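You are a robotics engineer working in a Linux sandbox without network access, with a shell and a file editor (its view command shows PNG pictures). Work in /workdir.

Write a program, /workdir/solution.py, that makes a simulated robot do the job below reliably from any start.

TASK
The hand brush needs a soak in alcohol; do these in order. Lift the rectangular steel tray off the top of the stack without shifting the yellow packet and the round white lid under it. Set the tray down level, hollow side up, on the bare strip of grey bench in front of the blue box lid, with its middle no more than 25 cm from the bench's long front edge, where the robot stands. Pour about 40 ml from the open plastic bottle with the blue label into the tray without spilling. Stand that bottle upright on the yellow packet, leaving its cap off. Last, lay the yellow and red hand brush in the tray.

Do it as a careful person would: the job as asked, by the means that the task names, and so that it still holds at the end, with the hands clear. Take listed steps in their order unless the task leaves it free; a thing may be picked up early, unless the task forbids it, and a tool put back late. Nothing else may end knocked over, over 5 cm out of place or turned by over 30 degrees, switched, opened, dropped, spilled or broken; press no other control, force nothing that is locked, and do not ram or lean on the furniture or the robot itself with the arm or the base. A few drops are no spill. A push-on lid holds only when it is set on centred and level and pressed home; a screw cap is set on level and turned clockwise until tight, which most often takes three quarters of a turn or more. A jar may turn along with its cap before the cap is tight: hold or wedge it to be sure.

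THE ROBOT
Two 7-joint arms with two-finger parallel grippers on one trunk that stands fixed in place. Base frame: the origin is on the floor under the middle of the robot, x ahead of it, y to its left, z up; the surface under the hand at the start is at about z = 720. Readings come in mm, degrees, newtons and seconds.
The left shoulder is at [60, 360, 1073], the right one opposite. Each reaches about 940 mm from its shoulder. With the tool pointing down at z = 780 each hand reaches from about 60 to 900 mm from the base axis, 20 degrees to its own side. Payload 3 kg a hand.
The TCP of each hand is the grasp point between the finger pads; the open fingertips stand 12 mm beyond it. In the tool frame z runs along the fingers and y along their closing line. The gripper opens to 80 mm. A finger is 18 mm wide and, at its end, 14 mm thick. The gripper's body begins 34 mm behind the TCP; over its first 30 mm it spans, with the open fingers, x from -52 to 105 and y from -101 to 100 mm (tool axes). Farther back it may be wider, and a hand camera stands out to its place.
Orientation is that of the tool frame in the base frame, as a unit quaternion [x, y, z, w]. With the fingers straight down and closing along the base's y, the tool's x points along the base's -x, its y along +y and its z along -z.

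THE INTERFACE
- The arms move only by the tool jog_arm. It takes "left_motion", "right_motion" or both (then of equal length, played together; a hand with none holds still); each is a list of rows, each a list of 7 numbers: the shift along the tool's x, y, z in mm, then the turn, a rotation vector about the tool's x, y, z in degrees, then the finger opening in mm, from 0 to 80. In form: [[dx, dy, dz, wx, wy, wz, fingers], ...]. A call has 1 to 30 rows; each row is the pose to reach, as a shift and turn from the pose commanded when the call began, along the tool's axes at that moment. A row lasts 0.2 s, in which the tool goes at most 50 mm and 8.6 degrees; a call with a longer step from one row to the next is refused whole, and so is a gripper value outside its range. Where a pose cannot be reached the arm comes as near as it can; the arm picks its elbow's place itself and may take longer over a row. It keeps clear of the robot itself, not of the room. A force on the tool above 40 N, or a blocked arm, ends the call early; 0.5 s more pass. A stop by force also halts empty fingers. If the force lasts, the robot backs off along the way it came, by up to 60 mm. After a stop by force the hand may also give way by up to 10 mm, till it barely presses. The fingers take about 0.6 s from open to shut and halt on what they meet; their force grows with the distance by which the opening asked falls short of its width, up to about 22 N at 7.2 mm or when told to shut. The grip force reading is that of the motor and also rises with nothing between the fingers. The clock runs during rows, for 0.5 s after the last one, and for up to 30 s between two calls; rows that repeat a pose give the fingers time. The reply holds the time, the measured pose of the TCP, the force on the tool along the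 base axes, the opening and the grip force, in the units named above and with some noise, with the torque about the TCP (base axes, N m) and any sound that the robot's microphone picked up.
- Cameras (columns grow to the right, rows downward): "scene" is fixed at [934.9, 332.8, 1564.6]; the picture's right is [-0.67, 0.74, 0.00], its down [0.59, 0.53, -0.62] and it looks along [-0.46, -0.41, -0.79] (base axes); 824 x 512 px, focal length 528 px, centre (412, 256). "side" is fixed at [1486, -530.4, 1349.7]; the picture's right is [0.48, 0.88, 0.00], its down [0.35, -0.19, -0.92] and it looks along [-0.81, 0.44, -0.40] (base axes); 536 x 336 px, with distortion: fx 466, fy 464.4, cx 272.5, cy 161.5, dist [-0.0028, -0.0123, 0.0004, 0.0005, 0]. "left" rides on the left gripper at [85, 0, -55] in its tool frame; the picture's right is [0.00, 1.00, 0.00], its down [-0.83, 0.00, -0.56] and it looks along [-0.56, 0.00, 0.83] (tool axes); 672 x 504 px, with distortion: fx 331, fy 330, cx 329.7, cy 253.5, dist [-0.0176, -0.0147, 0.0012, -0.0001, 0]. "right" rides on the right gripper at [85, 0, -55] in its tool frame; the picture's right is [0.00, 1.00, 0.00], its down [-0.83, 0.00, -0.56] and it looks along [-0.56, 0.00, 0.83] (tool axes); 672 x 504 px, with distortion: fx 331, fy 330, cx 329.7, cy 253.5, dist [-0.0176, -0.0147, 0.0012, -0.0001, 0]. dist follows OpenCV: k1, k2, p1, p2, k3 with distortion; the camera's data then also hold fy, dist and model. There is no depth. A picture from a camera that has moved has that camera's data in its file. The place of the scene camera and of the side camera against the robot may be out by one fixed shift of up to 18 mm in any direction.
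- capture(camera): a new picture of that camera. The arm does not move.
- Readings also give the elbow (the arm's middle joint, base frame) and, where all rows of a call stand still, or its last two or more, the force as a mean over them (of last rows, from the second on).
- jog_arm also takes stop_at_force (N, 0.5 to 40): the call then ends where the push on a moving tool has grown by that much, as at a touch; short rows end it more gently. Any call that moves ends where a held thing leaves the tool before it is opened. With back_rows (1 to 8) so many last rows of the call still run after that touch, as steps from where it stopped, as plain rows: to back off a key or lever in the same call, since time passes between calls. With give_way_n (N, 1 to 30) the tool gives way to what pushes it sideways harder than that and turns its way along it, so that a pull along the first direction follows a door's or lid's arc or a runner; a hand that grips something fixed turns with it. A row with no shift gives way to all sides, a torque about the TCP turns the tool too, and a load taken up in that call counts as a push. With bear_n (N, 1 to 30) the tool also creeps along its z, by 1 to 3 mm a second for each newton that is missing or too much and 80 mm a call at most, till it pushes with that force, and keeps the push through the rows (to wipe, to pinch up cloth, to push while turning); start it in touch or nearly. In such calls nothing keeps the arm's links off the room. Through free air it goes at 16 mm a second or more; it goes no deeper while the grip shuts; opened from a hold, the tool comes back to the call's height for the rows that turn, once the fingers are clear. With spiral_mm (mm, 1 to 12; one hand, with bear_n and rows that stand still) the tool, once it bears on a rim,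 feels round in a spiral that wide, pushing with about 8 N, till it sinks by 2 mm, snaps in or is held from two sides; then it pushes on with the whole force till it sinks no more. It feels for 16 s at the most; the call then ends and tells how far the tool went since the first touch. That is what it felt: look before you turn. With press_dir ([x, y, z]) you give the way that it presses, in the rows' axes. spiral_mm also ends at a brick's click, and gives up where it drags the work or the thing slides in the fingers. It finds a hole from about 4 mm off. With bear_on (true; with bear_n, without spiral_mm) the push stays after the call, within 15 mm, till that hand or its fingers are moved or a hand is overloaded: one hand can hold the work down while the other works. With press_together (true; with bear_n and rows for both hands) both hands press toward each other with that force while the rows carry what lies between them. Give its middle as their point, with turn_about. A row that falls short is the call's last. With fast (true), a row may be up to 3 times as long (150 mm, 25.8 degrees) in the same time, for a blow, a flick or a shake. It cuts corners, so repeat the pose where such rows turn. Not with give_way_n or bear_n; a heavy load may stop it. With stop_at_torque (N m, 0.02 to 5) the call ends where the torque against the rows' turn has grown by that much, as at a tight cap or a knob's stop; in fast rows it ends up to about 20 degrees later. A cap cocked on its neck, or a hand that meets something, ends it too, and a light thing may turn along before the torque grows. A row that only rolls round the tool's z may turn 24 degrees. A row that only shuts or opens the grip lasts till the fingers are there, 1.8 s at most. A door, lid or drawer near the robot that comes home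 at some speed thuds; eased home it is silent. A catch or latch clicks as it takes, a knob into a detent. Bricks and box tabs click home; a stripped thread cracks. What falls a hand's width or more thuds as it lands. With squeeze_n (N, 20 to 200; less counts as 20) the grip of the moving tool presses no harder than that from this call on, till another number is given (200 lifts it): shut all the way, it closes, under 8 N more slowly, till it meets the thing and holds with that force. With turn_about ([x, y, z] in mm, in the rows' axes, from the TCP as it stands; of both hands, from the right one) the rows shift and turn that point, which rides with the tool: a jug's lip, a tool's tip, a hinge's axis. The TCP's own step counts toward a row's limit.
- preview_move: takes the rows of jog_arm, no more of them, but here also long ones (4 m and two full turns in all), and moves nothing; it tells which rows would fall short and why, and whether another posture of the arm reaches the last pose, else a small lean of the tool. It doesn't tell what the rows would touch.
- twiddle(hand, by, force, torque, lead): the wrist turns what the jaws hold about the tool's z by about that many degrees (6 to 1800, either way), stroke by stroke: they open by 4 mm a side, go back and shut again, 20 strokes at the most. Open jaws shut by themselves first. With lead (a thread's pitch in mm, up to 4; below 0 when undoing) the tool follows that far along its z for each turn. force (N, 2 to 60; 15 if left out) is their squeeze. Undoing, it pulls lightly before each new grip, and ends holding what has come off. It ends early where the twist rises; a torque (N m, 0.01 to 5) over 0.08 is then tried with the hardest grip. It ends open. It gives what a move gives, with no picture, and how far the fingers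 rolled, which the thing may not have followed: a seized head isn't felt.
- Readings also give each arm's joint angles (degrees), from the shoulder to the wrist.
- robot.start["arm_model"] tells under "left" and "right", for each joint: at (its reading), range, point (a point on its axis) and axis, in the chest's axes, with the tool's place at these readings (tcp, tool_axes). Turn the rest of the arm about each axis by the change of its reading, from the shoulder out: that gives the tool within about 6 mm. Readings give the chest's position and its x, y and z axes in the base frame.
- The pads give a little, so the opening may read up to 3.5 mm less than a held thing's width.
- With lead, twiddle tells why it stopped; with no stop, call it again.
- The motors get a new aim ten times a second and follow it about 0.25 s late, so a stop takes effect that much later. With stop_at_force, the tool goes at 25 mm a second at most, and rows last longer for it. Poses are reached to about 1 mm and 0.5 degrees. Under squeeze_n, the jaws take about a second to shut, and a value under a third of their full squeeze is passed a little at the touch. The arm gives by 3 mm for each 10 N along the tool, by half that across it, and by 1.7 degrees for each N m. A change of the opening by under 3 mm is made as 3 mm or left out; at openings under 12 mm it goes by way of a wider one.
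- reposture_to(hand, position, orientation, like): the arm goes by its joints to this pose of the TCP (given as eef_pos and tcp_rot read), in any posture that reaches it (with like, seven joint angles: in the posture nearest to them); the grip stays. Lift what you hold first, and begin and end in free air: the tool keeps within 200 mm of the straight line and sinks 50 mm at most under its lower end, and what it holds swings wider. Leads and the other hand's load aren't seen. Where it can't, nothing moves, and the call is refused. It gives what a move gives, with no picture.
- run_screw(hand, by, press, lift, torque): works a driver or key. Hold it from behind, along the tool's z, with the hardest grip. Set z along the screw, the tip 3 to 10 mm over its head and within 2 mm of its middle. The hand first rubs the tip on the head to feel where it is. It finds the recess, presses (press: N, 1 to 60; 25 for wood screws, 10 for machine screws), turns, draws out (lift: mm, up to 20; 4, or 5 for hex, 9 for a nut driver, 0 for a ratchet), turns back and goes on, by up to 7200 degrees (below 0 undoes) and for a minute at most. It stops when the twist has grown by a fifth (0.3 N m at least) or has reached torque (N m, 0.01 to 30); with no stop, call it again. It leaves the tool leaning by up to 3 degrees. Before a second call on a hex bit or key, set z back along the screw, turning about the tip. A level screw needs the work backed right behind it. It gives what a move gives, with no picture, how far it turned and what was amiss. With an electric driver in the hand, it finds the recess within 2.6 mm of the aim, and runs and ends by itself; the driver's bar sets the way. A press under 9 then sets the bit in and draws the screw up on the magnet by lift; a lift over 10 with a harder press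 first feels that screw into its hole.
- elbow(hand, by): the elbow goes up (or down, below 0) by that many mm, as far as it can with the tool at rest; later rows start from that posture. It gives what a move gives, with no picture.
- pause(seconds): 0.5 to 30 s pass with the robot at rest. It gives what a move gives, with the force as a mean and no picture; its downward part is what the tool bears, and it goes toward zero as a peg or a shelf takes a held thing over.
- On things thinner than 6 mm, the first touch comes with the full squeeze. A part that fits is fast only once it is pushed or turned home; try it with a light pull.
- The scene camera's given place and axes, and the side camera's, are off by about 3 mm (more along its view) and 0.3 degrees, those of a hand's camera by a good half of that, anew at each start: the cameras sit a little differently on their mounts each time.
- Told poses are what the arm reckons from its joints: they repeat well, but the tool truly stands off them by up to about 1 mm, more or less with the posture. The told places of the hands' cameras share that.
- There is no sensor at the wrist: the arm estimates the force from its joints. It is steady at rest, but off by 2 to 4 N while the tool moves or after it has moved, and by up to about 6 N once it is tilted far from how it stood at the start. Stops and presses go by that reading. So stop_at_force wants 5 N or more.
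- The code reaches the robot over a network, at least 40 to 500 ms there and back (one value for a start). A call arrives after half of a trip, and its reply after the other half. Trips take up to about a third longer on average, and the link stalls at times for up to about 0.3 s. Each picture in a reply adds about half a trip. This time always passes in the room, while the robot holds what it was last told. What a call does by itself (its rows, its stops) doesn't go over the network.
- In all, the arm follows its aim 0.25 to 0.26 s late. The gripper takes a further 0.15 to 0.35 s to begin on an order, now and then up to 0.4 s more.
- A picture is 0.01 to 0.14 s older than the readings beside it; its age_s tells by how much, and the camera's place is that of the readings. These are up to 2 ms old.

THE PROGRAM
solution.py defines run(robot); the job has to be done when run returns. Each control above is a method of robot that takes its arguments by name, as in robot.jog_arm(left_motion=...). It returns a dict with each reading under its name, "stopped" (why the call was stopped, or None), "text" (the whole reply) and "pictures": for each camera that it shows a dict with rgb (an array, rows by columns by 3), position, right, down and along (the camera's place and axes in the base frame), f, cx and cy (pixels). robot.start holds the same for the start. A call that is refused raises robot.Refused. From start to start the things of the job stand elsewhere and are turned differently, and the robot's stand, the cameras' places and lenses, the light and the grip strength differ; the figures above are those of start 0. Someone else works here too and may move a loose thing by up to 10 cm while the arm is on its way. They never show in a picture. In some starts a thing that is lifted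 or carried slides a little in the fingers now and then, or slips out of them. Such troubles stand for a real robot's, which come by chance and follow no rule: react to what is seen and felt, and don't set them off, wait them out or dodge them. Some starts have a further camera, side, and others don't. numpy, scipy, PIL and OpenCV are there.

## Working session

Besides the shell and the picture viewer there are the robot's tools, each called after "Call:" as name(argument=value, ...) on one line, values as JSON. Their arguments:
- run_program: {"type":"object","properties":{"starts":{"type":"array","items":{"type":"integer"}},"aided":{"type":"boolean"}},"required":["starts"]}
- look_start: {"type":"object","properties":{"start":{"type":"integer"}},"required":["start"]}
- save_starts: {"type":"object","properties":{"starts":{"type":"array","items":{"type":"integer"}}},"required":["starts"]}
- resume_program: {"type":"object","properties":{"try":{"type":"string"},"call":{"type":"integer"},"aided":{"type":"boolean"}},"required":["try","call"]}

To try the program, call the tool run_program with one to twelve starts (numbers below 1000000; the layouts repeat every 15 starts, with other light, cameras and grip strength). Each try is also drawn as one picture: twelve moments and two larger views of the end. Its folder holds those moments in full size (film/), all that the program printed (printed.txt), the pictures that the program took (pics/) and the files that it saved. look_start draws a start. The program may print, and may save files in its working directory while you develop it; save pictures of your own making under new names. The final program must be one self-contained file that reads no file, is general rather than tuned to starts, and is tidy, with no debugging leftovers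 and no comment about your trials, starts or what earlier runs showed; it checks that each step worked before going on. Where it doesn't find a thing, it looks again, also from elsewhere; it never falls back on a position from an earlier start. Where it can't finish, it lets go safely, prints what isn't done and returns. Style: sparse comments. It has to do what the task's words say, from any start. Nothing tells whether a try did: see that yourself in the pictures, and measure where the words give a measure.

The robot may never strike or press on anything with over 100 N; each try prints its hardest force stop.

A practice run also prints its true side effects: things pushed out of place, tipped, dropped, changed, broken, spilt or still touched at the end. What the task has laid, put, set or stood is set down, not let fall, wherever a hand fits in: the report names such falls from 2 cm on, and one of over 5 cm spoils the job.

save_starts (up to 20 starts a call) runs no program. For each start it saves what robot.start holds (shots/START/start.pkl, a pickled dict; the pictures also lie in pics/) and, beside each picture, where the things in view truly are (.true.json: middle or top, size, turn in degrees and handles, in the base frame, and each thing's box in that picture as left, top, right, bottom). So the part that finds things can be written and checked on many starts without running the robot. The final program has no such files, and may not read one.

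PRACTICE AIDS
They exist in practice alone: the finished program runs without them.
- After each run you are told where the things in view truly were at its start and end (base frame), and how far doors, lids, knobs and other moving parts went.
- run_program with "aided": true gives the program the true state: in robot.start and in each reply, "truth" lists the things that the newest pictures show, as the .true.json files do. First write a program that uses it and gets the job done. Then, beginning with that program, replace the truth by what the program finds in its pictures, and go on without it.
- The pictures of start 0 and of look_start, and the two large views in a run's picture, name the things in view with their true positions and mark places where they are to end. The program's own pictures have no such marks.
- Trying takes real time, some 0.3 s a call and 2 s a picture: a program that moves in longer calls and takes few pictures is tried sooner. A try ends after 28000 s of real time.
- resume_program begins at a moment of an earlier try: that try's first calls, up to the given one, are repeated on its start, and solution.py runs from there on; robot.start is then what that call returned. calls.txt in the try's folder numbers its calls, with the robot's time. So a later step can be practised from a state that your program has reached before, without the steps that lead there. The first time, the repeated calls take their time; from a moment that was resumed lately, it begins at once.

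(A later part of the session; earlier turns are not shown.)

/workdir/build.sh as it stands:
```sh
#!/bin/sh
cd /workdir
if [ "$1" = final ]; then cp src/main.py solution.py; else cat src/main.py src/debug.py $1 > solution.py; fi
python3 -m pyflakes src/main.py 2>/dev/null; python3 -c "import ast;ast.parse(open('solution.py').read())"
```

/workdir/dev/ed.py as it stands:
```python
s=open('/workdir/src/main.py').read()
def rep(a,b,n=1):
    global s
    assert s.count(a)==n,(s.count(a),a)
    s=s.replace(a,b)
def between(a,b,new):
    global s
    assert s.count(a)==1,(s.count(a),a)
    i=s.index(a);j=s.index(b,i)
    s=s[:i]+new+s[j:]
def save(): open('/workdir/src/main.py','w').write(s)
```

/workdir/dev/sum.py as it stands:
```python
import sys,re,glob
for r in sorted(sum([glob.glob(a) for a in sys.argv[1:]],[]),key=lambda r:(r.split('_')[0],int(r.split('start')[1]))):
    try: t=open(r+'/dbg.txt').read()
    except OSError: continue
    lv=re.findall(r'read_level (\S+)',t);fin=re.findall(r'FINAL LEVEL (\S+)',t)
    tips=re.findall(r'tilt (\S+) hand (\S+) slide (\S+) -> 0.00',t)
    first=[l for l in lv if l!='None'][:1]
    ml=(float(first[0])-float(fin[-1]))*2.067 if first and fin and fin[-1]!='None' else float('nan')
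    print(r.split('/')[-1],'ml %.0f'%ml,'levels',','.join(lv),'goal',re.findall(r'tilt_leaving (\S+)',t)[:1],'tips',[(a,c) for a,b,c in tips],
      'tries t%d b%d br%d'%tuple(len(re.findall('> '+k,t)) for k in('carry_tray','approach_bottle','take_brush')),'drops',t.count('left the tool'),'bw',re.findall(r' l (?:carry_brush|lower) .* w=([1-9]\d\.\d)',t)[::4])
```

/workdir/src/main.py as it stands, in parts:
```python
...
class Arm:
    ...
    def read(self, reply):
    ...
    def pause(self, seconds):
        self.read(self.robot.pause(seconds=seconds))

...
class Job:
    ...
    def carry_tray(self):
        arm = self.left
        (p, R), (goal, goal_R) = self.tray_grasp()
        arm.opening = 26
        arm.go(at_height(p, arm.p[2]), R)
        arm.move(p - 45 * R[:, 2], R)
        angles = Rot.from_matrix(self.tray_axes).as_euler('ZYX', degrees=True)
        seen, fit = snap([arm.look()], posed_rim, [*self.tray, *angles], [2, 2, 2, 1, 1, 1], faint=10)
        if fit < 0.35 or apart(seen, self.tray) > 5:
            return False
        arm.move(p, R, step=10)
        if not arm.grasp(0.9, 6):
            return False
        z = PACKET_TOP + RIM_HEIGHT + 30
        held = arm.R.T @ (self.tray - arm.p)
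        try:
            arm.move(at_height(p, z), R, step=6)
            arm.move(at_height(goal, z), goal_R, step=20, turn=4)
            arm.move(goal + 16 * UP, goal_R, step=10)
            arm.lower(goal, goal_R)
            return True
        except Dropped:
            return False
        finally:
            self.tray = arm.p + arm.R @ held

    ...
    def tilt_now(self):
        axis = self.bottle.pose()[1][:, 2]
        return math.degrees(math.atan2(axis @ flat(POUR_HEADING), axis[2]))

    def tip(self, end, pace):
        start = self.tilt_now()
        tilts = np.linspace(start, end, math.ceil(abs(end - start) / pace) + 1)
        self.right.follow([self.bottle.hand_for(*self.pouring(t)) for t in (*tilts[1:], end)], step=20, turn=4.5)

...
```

Call:
run_program(starts=[3], aided=true)

```text
start 3: the program ran to its end; ended at 98 s after 70 calls; force stops 0; side effects: none; picture: runs/062_start3/film.png
truly, at the start (base frame, mm): steel dish for used swabs middle [380.0, 0.0, 771.0], turned -90.0 degrees; bench front top [378.0, 170.0, 720.0], turned -90.0 degrees; alcohol refill bottle middle [483.0, -346.0, 795.0], turned -1.0 degrees; yellow taped packet middle [380.0, 0.0, 747.0], turned -90.0 degrees; yellow hand brush middle [820.0, 62.0, 732.0], turned -73.0 degrees; blue screw cap middle [500.0, -250.0, 728.0], turned -90.0 degrees; black right sandal middle [716.0, 260.0, 760.0], turned 136.0 degrees; pale blue toothbrush middle [715.0, 91.0, 727.0], turned 95.0 degrees; cream brush cup middle [610.0, -570.0, 768.0], turned -90.0 degrees; white pail lid middle [380.0, 0.0, 726.0], turned -90.0 degrees; white wipe middle [775.0, -91.0, 750.0], its own corners [[770.0, -13.0, 747.0], [708.0, -155.0, 721.0], [822.0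, -179.0, 720.0], [794.0, -19.0, 744.0]], 58% lying open; yellow tape roll middle [780.0, -48.0, 735.0], turned -50.0 degrees
truly, at the end (base frame, mm): steel dish for used swabs middle [380.0, 0.0, 771.0], turned -90.0 degrees; bench front top [378.0, 170.0, 720.0], turned -90.0 degrees; alcohol refill bottle middle [483.0, -346.0, 795.0], turned -1.0 degrees; yellow taped packet middle [380.0, 0.0, 747.0], turned -90.0 degrees; yellow hand brush middle [820.0, 62.0, 732.0], turned -73.0 degrees; white pail lid middle [380.0, 0.0, 726.0], turned -90.0 degrees; pale blue toothbrush middle [715.0, 91.0, 727.0], turned 95.0 degrees; black right sandal middle [716.0, 260.0, 760.0], turned 136.0 degrees; blue screw cap middle [500.0, -250.0, 728.0], turned -90.0 degrees
abs [-0.2   0.31 -0.36  0.13  0.17]
  pause [0.17 0.17 0.17]
  steps 0 [ 0.    0.    0.   -0.05  0.    0.    0.    0.  ] [0.437, 0.893, -0.049, 0.094]
abs [-0.1  -0.1  -0.    0.08 -0.04]
  pause [-0.04 -0.04 -0.04]
  steps 0.1 [0.   0.   0.31 0.31 0.31 0.72 0.72 0.72] [0.435, 0.894, -0.049, 0.099]
abs [ 0.06 -0.01  0.1  -0.07 -0.05]
  pause [0.01 0.01 0.01]
  steps 0.2 [0.   0.48 0.48 0.89 0.89 1.04 1.61 1.61] [0.434, 0.893, -0.053, 0.106]
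abs [ 0.22 -0.31  0.26 -0.07  0.12]
  pause [0.12 0.12 0.12]
  steps 0.3 [0.   0.66 0.66 1.08 1.08 1.8  1.8  2.22] [0.434, 0.892, -0.057, 0.111]
```

```bash
cd /workdir; python3 - <<'E'
exec(open('/workdir/dev/ed.py').read())
rep("""                return False
        self.right.pause(5)
""","""                return False
        # The joints stick a little, and a tenth of a degree is worth a millilitre.
        for _ in range(3):
            if self.tilt_now() < goal - 0.1:
                self.tip(goal, 0.6)
        self.right.pause(5)
""")
save()
E
./build.sh
```

```text
(no output)
```

Call:
run_program(starts=[50171,50172,50173,50181,104,109,111,122])

```text
start 50171: the program ran to its end; ended at 187 s after 121 calls; force stops 0; side effects: none; picture: runs/063_start50171/film.png
truly, at the start (base frame, mm): steel dish for used swabs middle [380.0, 0.0, 771.0], turned -90.0 degrees; bench front top [378.0, 170.0, 720.0], turned -90.0 degrees; alcohol refill bottle middle [287.0, -350.0, 795.0], turned 156.0 degrees; yellow taped packet middle [380.0, 0.0, 747.0], turned -90.0 degrees; yellow hand brush middle [820.0, 62.0, 732.0], turned -73.0 degrees; blue screw cap middle [500.0, -250.0, 728.0], turned -90.0 degrees; black right sandal middle [716.0, 259.0, 760.0], turned 136.0 degrees; white wipe middle [775.0, -91.0, 750.0], its own corners [[769.0, -13.0, 747.0], [708.0, -155.0, 721.0], [822.0, -179.0, 720.0], [794.0, -19.0, 744.0]], 58% lying open; cream brush cup middle [610.0, -570.0, 768.0], turned -90.0 degrees; pale blue toothbrush middle [715.0, 91.0, 727.0], turned 95.0 degrees; white pail lid middle [380.0, 0.0, 726.0], turned -90.0 degrees; yellow tape roll middle [780.0, -48.0, 735.0], turned -50.0 degrees
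truly, at the end (base frame, mm): steel dish for used swabs middle [408.0, 212.0, 729.0], turned -90.0 degrees; bench front top [378.0, 170.0, 720.0], turned -90.0 degrees; alcohol refill bottle middle [378.0, -4.0, 837.0], turned 161.0 degrees; yellow taped packet middle [380.0, 0.0, 747.0], turned -90.0 degrees; yellow hand brush middle [407.0, 233.0, 738.0], turned -90.0 degrees; blue screw cap middle [500.0, -250.0, 728.0], turned -90.0 degrees; cream brush cup middle [610.0, -570.0, 768.0], turned -90.0 degrees; black right sandal middle [716.0, 259.0, 760.0], turned 136.0 degrees
truly, parts that move: steel pump dish slides from 0 (shut) to 6 (open) mm: -0 at the start, -0 to -0 on the way, -0 at the end
Poured about 35 ml.
All steps are done.

start 50172: the program ran to its end; ended at 179 s after 137 calls; force stops 0; side effects: none; picture: runs/063_start50172/film.png
truly, at the start (base frame, mm): steel dish for used swabs middle [380.0, -50.0, 771.0], turned -90.0 degrees; bench front top [378.0, 120.0, 720.0], turned -90.0 degrees; alcohol refill bottle middle [348.0, -279.0, 795.0], turned 98.0 degrees; yellow taped packet middle [380.0, -50.0, 747.0], turned -90.0 degrees; yellow hand brush middle [820.0, 12.0, 732.0], turned -73.0 degrees; black right sandal middle [716.0, 209.0, 760.0], turned 136.0 degrees; pale blue toothbrush middle [715.0, 41.0, 727.0], turned 95.0 degrees; steel pump dish middle [930.0, 192.0, 815.0], slid to -0.0 (shut 0.0, open 6.0); steel pump collar middle [930.0, 192.0, 768.0], turned -81.0 degrees; blue screw cap middle [500.0, -300.0, 728.0], turned -90.0 degrees; cotton swab middle [868.0, 339.0, 747.0], turned -74.0 degrees; cotton swab middle [867.0, 334.0, 741.0], turned -66.0 degrees; cotton swab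 middle [865.0, 345.0, 743.0], turned -99.0 degrees; cotton swab middle [870.0, 344.0, 743.0], turned -99.0 degrees; cotton swab middle [871.0, 336.0, 741.0], turned -66.0 degrees; cotton swab middle [871.0, 330.0, 735.0], turned -51.0 degrees
truly, at the end (base frame, mm): steel dish for used swabs middle [408.0, 163.0, 729.0], turned -90.0 degrees; bench front top [378.0, 120.0, 720.0], turned -90.0 degrees; alcohol refill bottle middle [380.0, -51.0, 837.0], turned 110.0 degrees; yellow taped packet middle [380.0, -50.0, 747.0], turned -90.0 degrees; yellow hand brush middle [408.0, 184.0, 738.0], turned -90.0 degrees; blue screw cap middle [500.0, -300.0, 728.0], turned -90.0 degrees; white pail lid middle [380.0, -50.0, 726.0], turned -90.0 degrees
truly, parts that move: steel pump dish slides from 0 (shut) to 6 (open) mm: -0 at the start, -0 to -0 on the way, -0 at the end
Poured about 43 ml.
All steps are done.

start 50173: the program ran to its end; ended at 154 s after 106 calls; force stops 0; side effects: none; picture: runs/063_start50173/film.png
truly, at the start (base frame, mm): steel dish for used swabs middle [380.0, 0.0, 771.0], turned -90.0 degrees; bench front top [378.0, 170.0, 720.0], turned -90.0 degrees; alcohol refill bottle middle [346.0, -385.0, 795.0], turned -36.0 degrees; yellow taped packet middle [380.0, 0.0, 747.0], turned -90.0 degrees; yellow hand brush middle [820.0, 62.0, 732.0], turned -73.0 degrees; black right sandal middle [716.0, 260.0, 760.0], turned 136.0 degrees; blue screw cap middle [500.0, -250.0, 728.0], turned -90.0 degrees; pale blue toothbrush middle [715.0, 91.0, 727.0], turned 95.0 degrees; white pail lid middle [380.0, 0.0, 726.0], turned -90.0 degrees
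truly, at the end (base frame, mm): steel dish for used swabs middle [406.0, 214.0, 729.0], turned -90.0 degrees; bench front top [378.0, 170.0, 720.0], turned -90.0 degrees; alcohol refill bottle middle [379.0, -1.0, 837.0], turned -24.0 degrees; yellow taped packet middle [380.0, 0.0, 747.0], turned -90.0 degrees; yellow hand brush middle [404.0, 237.0, 738.0], turned -91.0 degrees; blue screw cap middle [500.0, -250.0, 728.0], turned -90.0 degrees; cream brush cup middle [610.0, -570.0, 768.0], turned -90.0 degrees; black right sandal middle [716.0, 260.0, 760.0], turned 136.0 degrees
truly, parts that move: steel pump dish slides from 0 (shut) to 6 (open) mm: -0 at the start, -0 to -0 on the way, -0 at the end
Poured about 41 ml.
All steps are done.

start 50181: the program ran to its end; ended at 160 s after 107 calls; force stops 0; side effects: none; picture: runs/063_start50181/film.png
truly, at the start (base frame, mm): steel dish for used swabs middle [380.0, 0.0, 771.0], turned -90.0 degrees; bench front top [378.0, 170.0, 720.0], turned -90.0 degrees; alcohol refill bottle middle [362.0, -130.0, 795.0], turned 14.0 degrees; yellow taped packet middle [380.0, 0.0, 747.0], turned -90.0 degrees; yellow hand brush middle [820.0, 62.0, 732.0], turned -73.0 degrees; blue screw cap middle [500.0, -250.0, 728.0], turned -90.0 degrees; black right sandal middle [716.0, 259.0, 760.0], turned 136.0 degrees; white wipe middle [775.0, -91.0, 750.0], its own corners [[769.0, -13.0, 747.0], [708.0, -155.0, 721.0], [822.0, -179.0, 720.0], [794.0, -19.0, 744.0]], 58% lying open; pale blue toothbrush middle [715.0, 91.0, 727.0], turned 95.0 degrees; white pail lid middle [380.0, 0.0, 726.0], turned -90.0 degrees; yellow tape roll middle [780.0, -48.0, 735.0], turned -50.0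 degrees; steel pump dish middle [930.0, 242.0, 815.0], slid to -0.0 (shut 0.0, open 6.0)
truly, at the end (base frame, mm): steel dish for used swabs middle [407.0, 215.0, 729.0], turned -90.0 degrees; bench front top [378.0, 170.0, 720.0], turned -90.0 degrees; alcohol refill bottle middle [377.0, -2.0, 837.0], turned 29.0 degrees; yellow taped packet middle [380.0, 0.0, 747.0], turned -90.0 degrees; yellow hand brush middle [406.0, 238.0, 738.0], turned -90.0 degrees; blue screw cap middle [500.0, -250.0, 728.0], turned -90.0 degrees; cream brush cup middle [610.0, -570.0, 768.0], turned -90.0 degrees; black right sandal middle [716.0, 259.0, 760.0], turned 136.0 degrees
truly, parts that move: steel pump dish slides from 0 (shut) to 6 (open) mm: -0 at the start, -0 to -0 on the way, -0 at the end
Poured about 41 ml.
All steps are done.

start 104: the program ran to its end; ended at 148 s after 106 calls; force stops 0; side effects: none; picture: runs/063_start104/film.png
truly, at the start (base frame, mm): steel dish for used swabs middle [380.0, 50.0, 771.0], turned -90.0 degrees; bench front top [378.0, 220.0, 720.0], turned -90.0 degrees; alcohol refill bottle middle [456.0, -298.0, 795.0], turned 76.0 degrees; yellow taped packet middle [380.0, 50.0, 747.0], turned -90.0 degrees; yellow hand brush middle [820.0, 112.0, 732.0], turned -73.0 degrees; black right sandal middle [716.0, 309.0, 760.0], turned 136.0 degrees; pale blue toothbrush middle [715.0, 141.0, 727.0], turned 95.0 degrees; steel pump dish middle [930.0, 292.0, 815.0], slid to -0.0 (shut 0.0, open 6.0); steel pump collar middle [930.0, 292.0, 768.0], turned -81.0 degrees; blue screw cap middle [500.0, -200.0, 728.0], turned -90.0 degrees; glass pump bottle middle [930.0, 292.0, 760.0], turned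 -81.0 degrees; white wipe middle [775.0, -41.0, 750.0], its own corners [[770.0, 37.0, 747.0], [708.0, -105.0, 721.0], [822.0, -129.0, 720.0], [794.0, 31.0, 744.0]], 58% lying open; cotton swab middle [868.0, 439.0, 747.0], turned -74.0 degrees; white bowl middle [918.0, 180.0, 750.0], turned -90.0 degrees; cotton swab middle [867.0, 434.0, 741.0], turned -66.0 degrees; cotton swab middle [865.0, 445.0, 743.0], turned -99.0 degrees
truly, at the end (base frame, mm): steel dish for used swabs middle [403.0, 261.0, 729.0], turned -90.0 degrees; bench front top [378.0, 220.0, 720.0], turned -90.0 degrees; alcohol refill bottle middle [380.0, 49.0, 837.0], turned 109.0 degrees; yellow taped packet middle [380.0, 50.0, 747.0], turned -90.0 degrees; yellow hand brush middle [403.0, 284.0, 738.0], turned -90.0 degrees; blue screw cap middle [500.0, -200.0, 728.0], turned -90.0 degrees; cream brush cup middle [610.0, -520.0, 768.0], turned -90.0 degrees; black right sandal middle [716.0, 309.0, 760.0], turned 136.0 degrees
truly, parts that move: steel pump dish slides from 0 (shut) to 6 (open) mm: -0 at the start, -0 to -0 on the way, -0 at the end
Poured about 40 ml.
All steps are done.

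start 109: the program ran to its end; ended at 144 s after 106 calls; force stops 0; side effects: none; picture: runs/063_start109/film.png
truly, at the start (base frame, mm): steel dish for used swabs middle [380.0, 50.0, 771.0], turned -90.0 degrees; bench front top [378.0, 220.0, 720.0], turned -90.0 degrees; alcohol refill bottle middle [420.0, -232.0, 795.0], turned 78.0 degrees; yellow taped packet middle [380.0, 50.0, 747.0], turned -90.0 degrees; yellow hand brush middle [820.0, 112.0, 732.0], turned -73.0 degrees; white wipe middle [775.0, -41.0, 750.0], its own corners [[770.0, 37.0, 747.0], [708.0, -105.0, 721.0], [822.0, -129.0, 720.0], [794.0, 31.0, 744.0]], 58% lying open; blue screw cap middle [500.0, -200.0, 728.0], turned -90.0 degrees; yellow tape roll middle [780.0, 2.0, 735.0], turned -50.0 degrees; white pail lid middle [380.0, 50.0, 726.0], turned -90.0 degrees; pale blue toothbrush middle [715.0, 141.0, 727.0], turned 95.0 degrees; black right sandal middle [716.0, 309.0, 760.0], turned 136.0 degrees; cream brush cup middle [610.0, -520.0, 768.0], turned -90.0 degrees
truly, at the end (base frame, mm): steel dish for used swabs middle [404.0, 263.0, 729.0], turned -90.0 degrees; bench front top [378.0, 220.0, 720.0], turned -90.0 degrees; alcohol refill bottle middle [381.0, 46.0, 837.0], turned 103.0 degrees; yellow taped packet middle [380.0, 50.0, 747.0], turned -90.0 degrees; yellow hand brush middle [405.0, 287.0, 738.0], turned -91.0 degrees; blue screw cap middle [500.0, -200.0, 728.0], turned -90.0 degrees; cream brush cup middle [610.0, -520.0, 768.0], turned -90.0 degrees; black right sandal middle [716.0, 309.0, 760.0], turned 136.0 degrees
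truly, parts that move: steel pump dish slides from 0 (shut) to 6 (open) mm: -0 at the start, -0 to -0 on the way, -0 at the end
Poured about 39 ml.
All steps are done.

start 111: the program ran to its end; ended at 265 s after 181 calls; force stops 1, the hardest at 40 N; side effects: none; picture: runs/063_start111/film.png
truly, at the start (base frame, mm): steel dish for used swabs middle [380.0, 0.0, 771.0], turned -90.0 degrees; bench front top [378.0, 170.0, 720.0], turned -90.0 degrees; alcohol refill bottle middle [362.0, -130.0, 795.0], turned 14.0 degrees; yellow taped packet middle [380.0, 0.0, 747.0], turned -90.0 degrees; yellow hand brush middle [820.0, 62.0, 732.0], turned -73.0 degrees; blue screw cap middle [500.0, -250.0, 728.0], turned -90.0 degrees; black right sandal middle [716.0, 259.0, 760.0], turned 136.0 degrees; white wipe middle [775.0, -91.0, 750.0], its own corners [[769.0, -13.0, 747.0], [708.0, -155.0, 721.0], [822.0, -179.0, 720.0], [794.0, -19.0, 744.0]], 58% lying open; white pail lid middle [380.0, 0.0, 726.0], turned -90.0 degrees; yellow tape roll middle [780.0, -48.0, 735.0], turned -50.0 degrees; pale blue toothbrush middle [715.0, 91.0, 727.0], turned 95.0 degrees
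truly, at the end (base frame, mm): steel dish for used swabs middle [404.0, 214.0, 729.0], turned -89.0 degrees; bench front top [378.0, 170.0, 720.0], turned -90.0 degrees; alcohol refill bottle middle [379.0, -2.0, 837.0], turned 29.0 degrees; yellow taped packet middle [380.0, 0.0, 747.0], turned -90.0 degrees; yellow hand brush middle [403.0, 240.0, 738.0], turned -89.0 degrees; blue screw cap middle [500.0, -250.0, 728.0], turned -90.0 degrees; cream brush cup middle [610.0, -570.0, 768.0], turned -90.0 degrees; black right sandal middle [716.0, 259.0, 760.0], turned 136.0 degrees
truly, parts that move: steel pump dish slides from 0 (shut) to 6 (open) mm: -0 at the start, -0 to -0 on the way, -0 at the end
Poured about 38 ml.
All steps are done.

start 122: the program ran to its end; ended at 152 s after 107 calls; force stops 0; side effects: none; picture: runs/063_start122/film.png
truly, at the start (base frame, mm): steel dish for used swabs middle [430.0, 50.0, 771.0], turned -90.0 degrees; bench front top [428.0, 220.0, 720.0], turned -90.0 degrees; alcohol refill bottle middle [393.0, -254.0, 795.0], turned 8.0 degrees; yellow taped packet middle [430.0, 50.0, 747.0], turned -90.0 degrees; yellow hand brush middle [870.0, 112.0, 732.0], turned -73.0 degrees; blue screw cap middle [550.0, -200.0, 728.0], turned -90.0 degrees; white pail lid middle [430.0, 50.0, 726.0], turned -90.0 degrees
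truly, at the end (base frame, mm): steel dish for used swabs middle [456.0, 264.0, 729.0], turned -90.0 degrees; bench front top [428.0, 220.0, 720.0], turned -90.0 degrees; alcohol refill bottle middle [429.0, 47.0, 837.0], turned 20.0 degrees; yellow taped packet middle [430.0, 50.0, 747.0], turned -90.0 degrees; yellow hand brush middle [455.0, 287.0, 738.0], turned -90.0 degrees; blue screw cap middle [550.0, -200.0, 728.0], turned -90.0 degrees; cream brush cup middle [660.0, -520.0, 768.0], turned -90.0 degrees; black right sandal middle [766.0, 309.0, 760.0], turned 136.0 degrees
truly, parts that move: steel pump dish slides from 0 (shut) to 6 (open) mm: -0 at the start, -0 to -0 on the way, -0 at the end
Poured about 45 ml.
All steps are done.
```

```bash
cd /workdir; python3 dev/sum.py 'runs/063_*' | cut -c1-190; grep -v "fits\|    pic" runs/063_start111/dbg.txt | cut -c1-135 | sed 's/ q=\[[^]]*\]//' | awk '/lay_brush|locate_brush/{f=1} {print}' | sed -n 8,150p | grep -v "snap check" | head -120
```

```text
063_start104 ml 40 levels 75.25,56.00,56.00 goal ['83.65'] tips [('83.78', '0.02')] tries t1 b1 br1 drops 0 bw ['29.2']
063_start109 ml 39 levels 63.00,44.25,44.25 goal ['86.64'] tips [('86.86', '-0.00')] tries t1 b1 br1 drops 0 bw ['29.4']
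063_start111 ml 36 levels 65.75,47.50,48.25 goal ['85.96'] tips [('86.13', '0.05')] tries t1 b1 br5 drops 3 bw ['29.5', '24.1', '24.4']
063_start122 ml 42 levels 76.00,54.25,55.50 goal ['83.47'] tips [('83.70', '0.23')] tries t1 b1 br1 drops 0 bw ['29.2']
063_start50171 ml 37 levels 71.00,54.00,53.00 goal ['84.68'] tips [('84.73', '0.04')] tries t1 b1 br2 drops 1 bw ['29.4', '28.8']
063_start50172 ml 44 levels 64.25,64.25,43.50,42.75 goal ['86.33'] tips [('86.48', '0.04')] tries t1 b2 br1 drops 0 bw ['29.2', '29.2']
063_start50173 ml 40 levels 63.75,44.00,44.25 goal ['86.45'] tips [('86.74', '0.07')] tries t1 b1 br1 drops 0 bw ['29.5']
063_start50181 ml 40 levels 75.25,55.50,55.75 goal ['83.65'] tips [('83.84', '0.03')] tries t1 b1 br1 drops 0 bw ['29.2', '28.7']
    snap calibrate ([-1.13, 0.38, 1.19], 0.44)
  > find_tray ([379.52, -0.79, 778.67], R[-90.1, 0.6, -0.1])
  > find_front_edge ([240.52, -0.79, 720.0], [1.0, 0.0, 0.0])
    snap <genexpr> ([361.59, -128.4, 722.57], 0.37)
    snap <genexpr> ([362.22, -132.02, 719.81], 0.36)
    snap <genexpr> ([360.24, -135.1, 715.28], 0.38)
    snap <genexpr> ([363.71, -134.95, 722.26], 0.36)
  > find_bottle [361.92, -130.79, 719.61]
13 l go [380, -1, 939] w=80.0 
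  > find_tray ([379.63, 0.55, 779.34], R[-89.8, 0.2, 1.1])
    snap place_tray ([362.98, -133.66, 721.58], 0.37)
  > tray_grasp (([423.08, 0.69, 782.19], R[90.2, -0.2, -173.1]), ([449.02, 214.21, 739.0], R[90.0, 0.0, -172.0]))
16 l go [423, 1, 939] w=26.2 
17 l carry_tray [429, 1, 827] w=26.2 
    snap carry_tray ([380.39, 0.48, 779.59, -90.18, 0.43, -0.27], 0.63)
19 l carry_tray [423, 0, 782] w=26.2 
21 l set_fingers [423, 0, 783] w=2.7 
22 l carry_tray [423, 1, 808] w=2.4 
25 l carry_tray [448, 214, 809] w=2.4 
27 l carry_tray [450, 214, 756] w=2.4 
30 l lower [449, 214, 741] w=2.5 stopped in row 13 (left hand): the force on the tool changed by as muc
  > carry_tray True
32 l set_fingers [450, 214, 740] w=23.6 
33 l withdraw [455, 214, 779] w=23.6 
34 l withdraw [480, 214, 900] w=23.6 
36 l go [406, 214, 940] w=80.0 
  > find_tray ([405.83, 213.63, 736.85], R[-89.8, -0.2, 0.6])
  > find_packet [378.95, -2.11, 762.0]
39 l go [422, 364, 945] w=80.0 
41 r approach_bottle [376, -284, 938] w=80.0 
    snap approach_bottle ([362.51, -130.03, 719.93], 0.31)
42 r approach_bottle [378, -283, 838] w=80.0 
    snap approach_bottle ([362.47, -130.11, 719.34], 0.45)
    snap approach_bottle ([362.25, -128.96, 718.95], 0.39)
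44 r approach_bottle [373, -242, 833] w=80.0 
    snap approach_bottle ([362.47, -129.92, 719.56], 0.43)
    snap approach_bottle ([362.5, -129.75, 719.36], 0.39)
45 r approach_bottle [369, -192, 813] w=80.0 
    snap approach_bottle ([362.49, -129.26, 719.46], 0.45)
    snap approach_bottle ([362.49, -129.45, 719.5], 0.40)
48 r approach_bottle [363, -132, 808] w=80.0 
    snap approach_bottle ([362.54, -129.14, 719.44], 0.45)
    snap approach_bottle ([362.52, -129.11, 719.34], 0.41)
50 r set_fingers [362, -132, 808] w=52.8 
  > approach_bottle True
52 r take_bottle [362, -133, 823] w=52.8 
54 r take_bottle [362, -132, 864] w=52.8 
  > find_tray ([405.75, 213.01, 736.17], R[-89.9, 0.1, -0.3])
  > watch_tray 0.63
59 r carry_bottle [481, 117, 865] w=52.8 
60 r settled_signs [481, 117, 864] w=52.8 
62 r pause [481, 117, 864] w=52.8 
  > read_level 65.75
  > tilt_leaving 85.96
  > find_tray ([405.68, 213.07, 736.13], R[-89.8, 0.3, -0.3])
  > watch_tray 0.10
    tilt -0.05 hand 15.01 slide 0.05 -> 49.96
67 r tip [444, 163, 824] w=52.8 
  > find_tray ([405.77, 213.05, 735.93], R[-89.8, -0.1, -0.7])
  > watch_tray 0.10
    tilt 49.87 hand 64.93 slide 0.05 -> 65.96
70 r tip [446, 160, 808] w=52.8 
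    tilt 65.96 hand 81.02 slide 0.05 -> 77.96
72 r tip [448, 158, 792] w=52.8 
    tilt 77.97 hand 93.03 slide 0.05 -> 82.96
75 r tip [448, 160, 785] w=52.8 
    tilt 83.14 hand 98.20 slide 0.05 -> 85.96
77 r tip [447, 159, 780] w=52.6 
    tilt 85.46 hand 100.52 slide 0.05 -> 85.96
78 r tip [448, 160, 781] w=52.6 
84 r pause [448, 160, 781] w=52.6 
  > drain True
    tilt 86.13 hand 101.20 slide 0.05 -> 0.00
90 r tip [480, 117, 865] w=52.6 
90 r settled_signs [481, 116, 864] w=52.6 
93 r pause [481, 116, 864] w=52.6 
  > read_level 47.50
96 r carry_bottle [379, -5, 865] w=52.6 
  > find_packet [377.2, -1.61, 762.0]
97 r set_bottle_down [379, -5, 859] w=52.6 
100 r lower [380, -5, 850] w=52.6 stopped in row 9 (right hand): the force on the tool changed by as muc
101 r set_fingers [380, -5, 850] w=79.6 
103 r set_bottle_down [400, -62, 855] w=79.6 
104 r set_bottle_down [418, -108, 874] w=79.6 
106 r set_bottle_down [430, -145, 880] w=79.6 
  > read_level 48.25
FINAL LEVEL 48.25
    snap stand_bottle ([379.31, -1.86, 761.85], 0.41)
109 r go [421, -379, 1000] w=79.6 
  > find_tray ([405.64, 213.63, 736.64], R[-89.8, 0.2, 0.3])
  > watch_tray 0.60
114 l travel [560, 180, 1060] w=80.0 
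  > find_brush ([805.55, 89.89, 742.0], [0.3, -0.95, -0.0])
116 l travel [770, 74, 925] w=80.0 
  > find_brush ([808.84, 90.67, 742.0], [0.3, -0.96, -0.0])
119 l take_brush [790, 68, 858] w=80.0 
  > find_brush ([809.7, 91.24, 742.0], [0.3, -0.95, -0.0])
121 l take_brush [808, 63, 785] w=42.0 
  > find_brush ([810.02, 90.82, 742.0], [0.3, -0.95, -0.0])
124 l take_brush [820, 61, 740] w=42.0 
126 l set_fingers [820, 61, 741] w=29.4 
  > take_brush ([810.02, 90.82, 742.0], [0.3, -0.95, -0.0])
  > brush_release ([405.7, 236.21, 743.92], R[89.3, 7.0, 173.9])
127 l carry_brush [819, 61, 760] w=0.0 stopped in row 4 (left hand): the held thing left the tool; the
128 l pause [819, 61, 760] w=0.0 
130 l set_fingers [819, 61, 760] w=44.2 
132 l withdraw [810, 63, 799] w=44.2 
133 l withdraw [835, 63, 900] w=44.2 
135 l travel [784, 46, 925] w=44.2 
  > find_brush ([811.63, 90.14, 742.0], [0.26, -0.97, -0.0])
138 l take_brush [792, 67, 858] w=80.0 
  > find_brush ([812.76, 90.64, 742.0], [0.27, -0.96, -0.0])
140 l take_brush [810, 63, 784] w=42.0 
  > find_brush ([812.96, 90.47, 742.0], [0.27, -0.96, -0.0])
143 l take_brush [821, 59, 740] w=42.0 
144 l set_fingers [821, 59, 740] w=29.5 
  > take_brush ([812.96, 90.47, 742.0], [0.27, -0.96, -0.0])
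  > brush_release ([405.2, 235.27, 743.52], R[89.5, 6.9, 174.1])
146 l carry_brush [821, 59, 760] w=29.5 
147 l carry_brush [786, 57, 817] w=0.0 stopped in row 5 (left hand): the held thing left the tool; the
```

View /workdir/runs/063_start111/film.png

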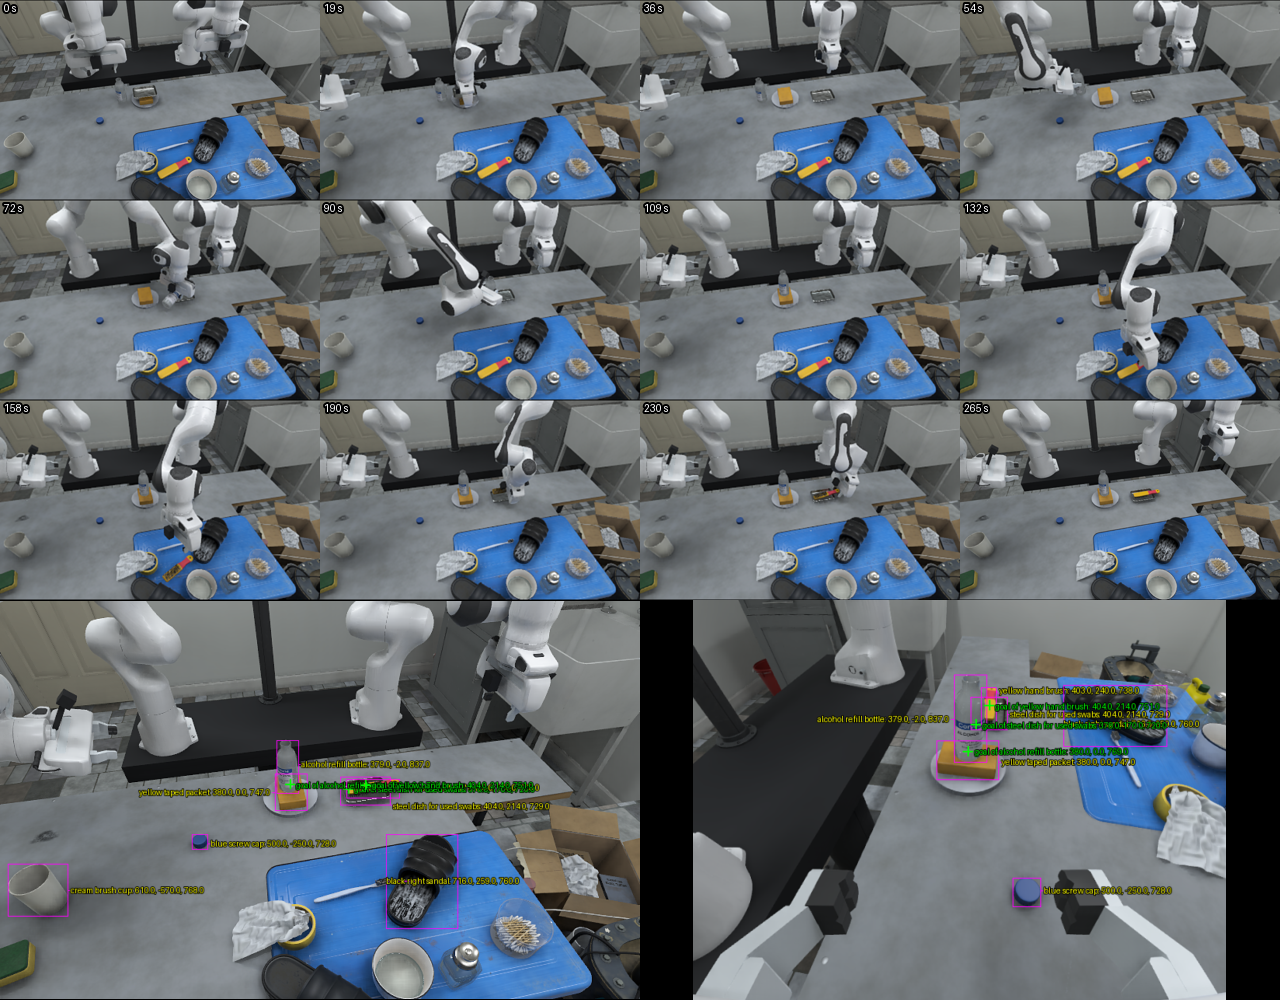

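```bash
cd /workdir; grep -v "fits" runs/063_start111/dbg.txt | awk '/^147 l carry_brush/{f=1} f{print}' | cut -c1-175 | grep -v "    pic\|find_tray"
```

```text
147 l carry_brush [786, 57, 817] q=[11, 62, 17, 62, -12, 53, -48] w=0.0 stopped in row 5 (left hand): the held thing left the tool; the commanded pose is now the 
149 l pause [786, 57, 817] q=[11, 62, 17, 62, -12, 53, -49] w=0.0 
150 l set_fingers [786, 57, 817] q=[11, 62, 17, 62, -12, 53, -49] w=44.2 
152 l withdraw [784, 62, 857] q=[10, 57, 18, 65, -12, 56, -49] w=44.2 
153 l withdraw [809, 62, 899] q=[12, 62, 18, 50, -11, 66, -50] w=44.2 
155 l travel [751, 43, 925] q=[22, 48, 4, 67, -3, 65, 16] w=44.2 
  > find_brush ([796.46, 100.98, 742.0], [0.35, -0.94, -0.0])
158 l take_brush [779, 75, 858] q=[14, 49, 11, 81, -18, 38, -38] w=80.0 
  > find_brush ([799.75, 108.14, 742.0], [0.36, -0.93, -0.0])
159 l take_brush [806, 76, 785] q=[14, 62, 10, 68, -18, 37, -39] w=42.0 
  > find_brush ([806.14, 102.92, 728.11], [0.39, -0.92, -0.0])
162 l take_brush [818, 75, 740] q=[16, 72, 9, 57, -17, 39, -38] w=42.0 
164 l set_fingers [818, 75, 740] q=[16, 72, 9, 57, -17, 39, -38] w=29.5 
  > take_brush ([806.14, 102.92, 728.11], [0.39, -0.92, -0.0])
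  > brush_release ([405.54, 236.88, 754.52], R[88.6, -2.9, 174.2])
165 l carry_brush [818, 74, 760] q=[16, 69, 9, 60, -17, 40, -38] w=29.5 
166 l carry_brush [790, 69, 806] q=[12, 61, 14, 65, -12, 49, -42] w=0.0 stopped in row 5 (left hand): the held thing left the tool; the commanded pose is now the 
168 l pause [790, 69, 806] q=[12, 61, 14, 65, -12, 49, -42] w=0.0 
170 l set_fingers [790, 69, 806] q=[12, 61, 14, 65, -12, 49, -42] w=44.5 
171 l withdraw [787, 73, 846] q=[11, 56, 15, 68, -11, 51, -42] w=44.5 
172 l withdraw [812, 73, 900] q=[12, 58, 15, 56, -10, 61, -43] w=44.5 
174 l travel [756, 54, 925] q=[20, 48, 5, 68, -4, 64, 16] w=44.5 
  > find_brush ([767.45, 87.2, 742.0], [0.6, -0.8, 0.0])
176 l take_brush [757, 59, 858] q=[19, 47, 7, 84, -20, 39, -17] w=80.0 
  > find_brush ([767.84, 91.56, 742.0], [0.62, -0.79, 0.0])
178 l take_brush [782, 62, 786] q=[19, 59, 6, 73, -19, 37, -17] w=42.0 
  > find_brush ([773.35, 88.88, 730.64], [0.63, -0.77, 0.0])
181 l take_brush [793, 64, 740] q=[20, 67, 5, 65, -19, 38, -16] w=42.0 
182 l set_fingers [794, 63, 744] q=[20, 67, 5, 65, -19, 38, -16] w=24.4 
  > take_brush ([773.35, 88.88, 730.64], [0.63, -0.77, 0.0])
  > brush_release ([397.28, 235.01, 758.92], R[94.2, 6.0, -148.8])
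184 l carry_brush [793, 64, 761] q=[19, 64, 5, 67, -19, 38, -16] w=24.4 
186 l carry_brush [761, 48, 816] q=[13, 56, 14, 74, -11, 45, -22] w=24.4 
190 l carry_brush [398, 234, 774] q=[-21, 25, 32, 143, 0, 45, -75] w=24.1 
193 l lower [398, 235, 763] q=[-20, 27, 31, 142, -1, 44, -75] w=24.1 stopped in row 8 (left hand): the force on the tool changed by as much as was asked; the c
194 l lower [398, 235, 763] q=[-20, 27, 31, 142, 0, 44, -75] w=24.1 stopped in row 3 (left hand): the force on the tool changed by as much as was asked; the c
196 l set_fingers [398, 235, 763] q=[-20, 27, 31, 142, 0, 44, -75] w=44.2 
197 l withdraw [417, 240, 797] q=[-22, 23, 33, 140, 2, 50, -77] w=44.2 
198 l withdraw [442, 240, 900] q=[-25, 9, 37, 136, 9, 66, -81] w=44.2 
200 l go [406, 244, 930] q=[-17, -21, 40, 160, 22, 38, -87] w=80.0 
  > find_brush ([377.86, 265.91, 748.08], [0.06, -1.0, -0.0])
  > brush_in_tray False
203 l travel [418, 220, 925] q=[13, -13, 9, 158, 4, 35, 9] w=80.0 
  > find_brush ([377.6, 265.72, 742.0], [-0.0, -1.0, -0.0])
207 l take_brush [377, 234, 872] q=[24, -10, -2, 167, -1, 24, -68] w=80.0 
  > find_brush ([377.31, 264.06, 742.0], [0.01, -1.0, -0.0])
208 l take_brush [378, 232, 797] q=[24, 8, -1, 165, 1, 7, -68] w=42.0 
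  > find_brush ([377.52, 263.03, 742.0], [-0.0, -1.0, -0.0])
211 l take_brush [378, 232, 752] q=[22, 19, 0, 162, 1, -1, -68] w=42.0 
212 l set_fingers [378, 232, 752] q=[21, 19, 1, 162, 1, -1, -68] w=29.1 stopped in row 1 (left hand): the force on the tool passed its limit at 40 N (the readings
  > take_brush ([377.52, 263.03, 742.0], [-0.0, -1.0, -0.0])
  > brush_release ([406.49, 236.65, 755.48], R[90.6, 0.2, -180.0])
213 l carry_brush [379, 231, 772] q=[21, 14, 1, 164, 0, 2, -68] w=24.4 
215 l carry_brush [379, 233, 832] q=[20, -1, 2, 166, 1, 14, -69] w=24.4 
216 l carry_brush [407, 236, 770] q=[19, 16, 1, 159, 0, 4, -70] w=24.4 
219 l lower [406, 236, 760] q=[19, 19, 1, 159, 0, 2, -70] w=24.4 stopped in row 10 (left hand): the force on the tool changed by as much as was asked; the 
220 l lower [406, 236, 760] q=[19, 19, 1, 159, 0, 2, -70] w=24.4 stopped in row 3 (left hand): the force on the tool changed by as much as was asked; the c
222 l set_fingers [406, 236, 760] q=[19, 19, 1, 159, 0, 2, -70] w=44.4 
223 l withdraw [406, 236, 799] q=[18, 10, 2, 161, 0, 9, -70] w=44.4 
224 l withdraw [431, 237, 900] q=[16, -8, 2, 158, 1, 30, -72] w=44.4 
225 l go [406, 244, 929] q=[17, -17, 2, 161, 2, 36, -73] w=80.0 
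  > find_brush ([403.83, 269.82, 747.51], [0.09, -1.0, -0.0])
230 l turn_brush_over [402, 302, 746] q=[23, 21, -10, 152, 90, 22, -160] w=49.9 
232 l set_fingers [402, 302, 746] q=[23, 21, -10, 152, 90, 22, -160] w=26.6 
239 l turn_brush_over [403, 237, 886] q=[10, 8, -14, 148, 60, 74, 3] w=26.2 
240 l turn_brush_over [404, 236, 885] q=[4, 22, -17, 149, 80, 98, 8] w=26.2 
247 l turn_brush_over [401, 308, 784] q=[14, 18, -21, 152, 78, 55, 12] w=26.6 
250 l turn_brush_over [401, 297, 749] q=[24, 22, -18, 152, 88, 36, 14] w=26.4 
252 l set_fingers [401, 297, 749] q=[24, 22, -18, 152, 88, 36, 14] w=50.4 
254 l withdraw [401, 317, 783] q=[24, 14, -21, 155, 78, 36, 20] w=50.4 
255 l withdraw [426, 317, 900] q=[21, -10, -24, 159, 44, 39, 52] w=50.4 
258 l go [426, 317, 930] q=[23, -17, -18, 161, -8, 36, 12] w=80.0 
262 l go [404, 245, 930] q=[40, -19, -24, 161, -13, 37, -62] w=80.0 
  > find_brush ([402.49, 270.59, 747.76], [0.02, -1.0, -0.0])
  > brush_in_tray True
264 l go [479, 490, 1019] q=[29, -21, -45, 143, -18, 54, -93] w=80.0 
```

```bash
cd /workdir; cp src/main.py src/main_v12.py; ./build.sh final; cmp solution.py src/main.py && echo built
```

```text
built
```

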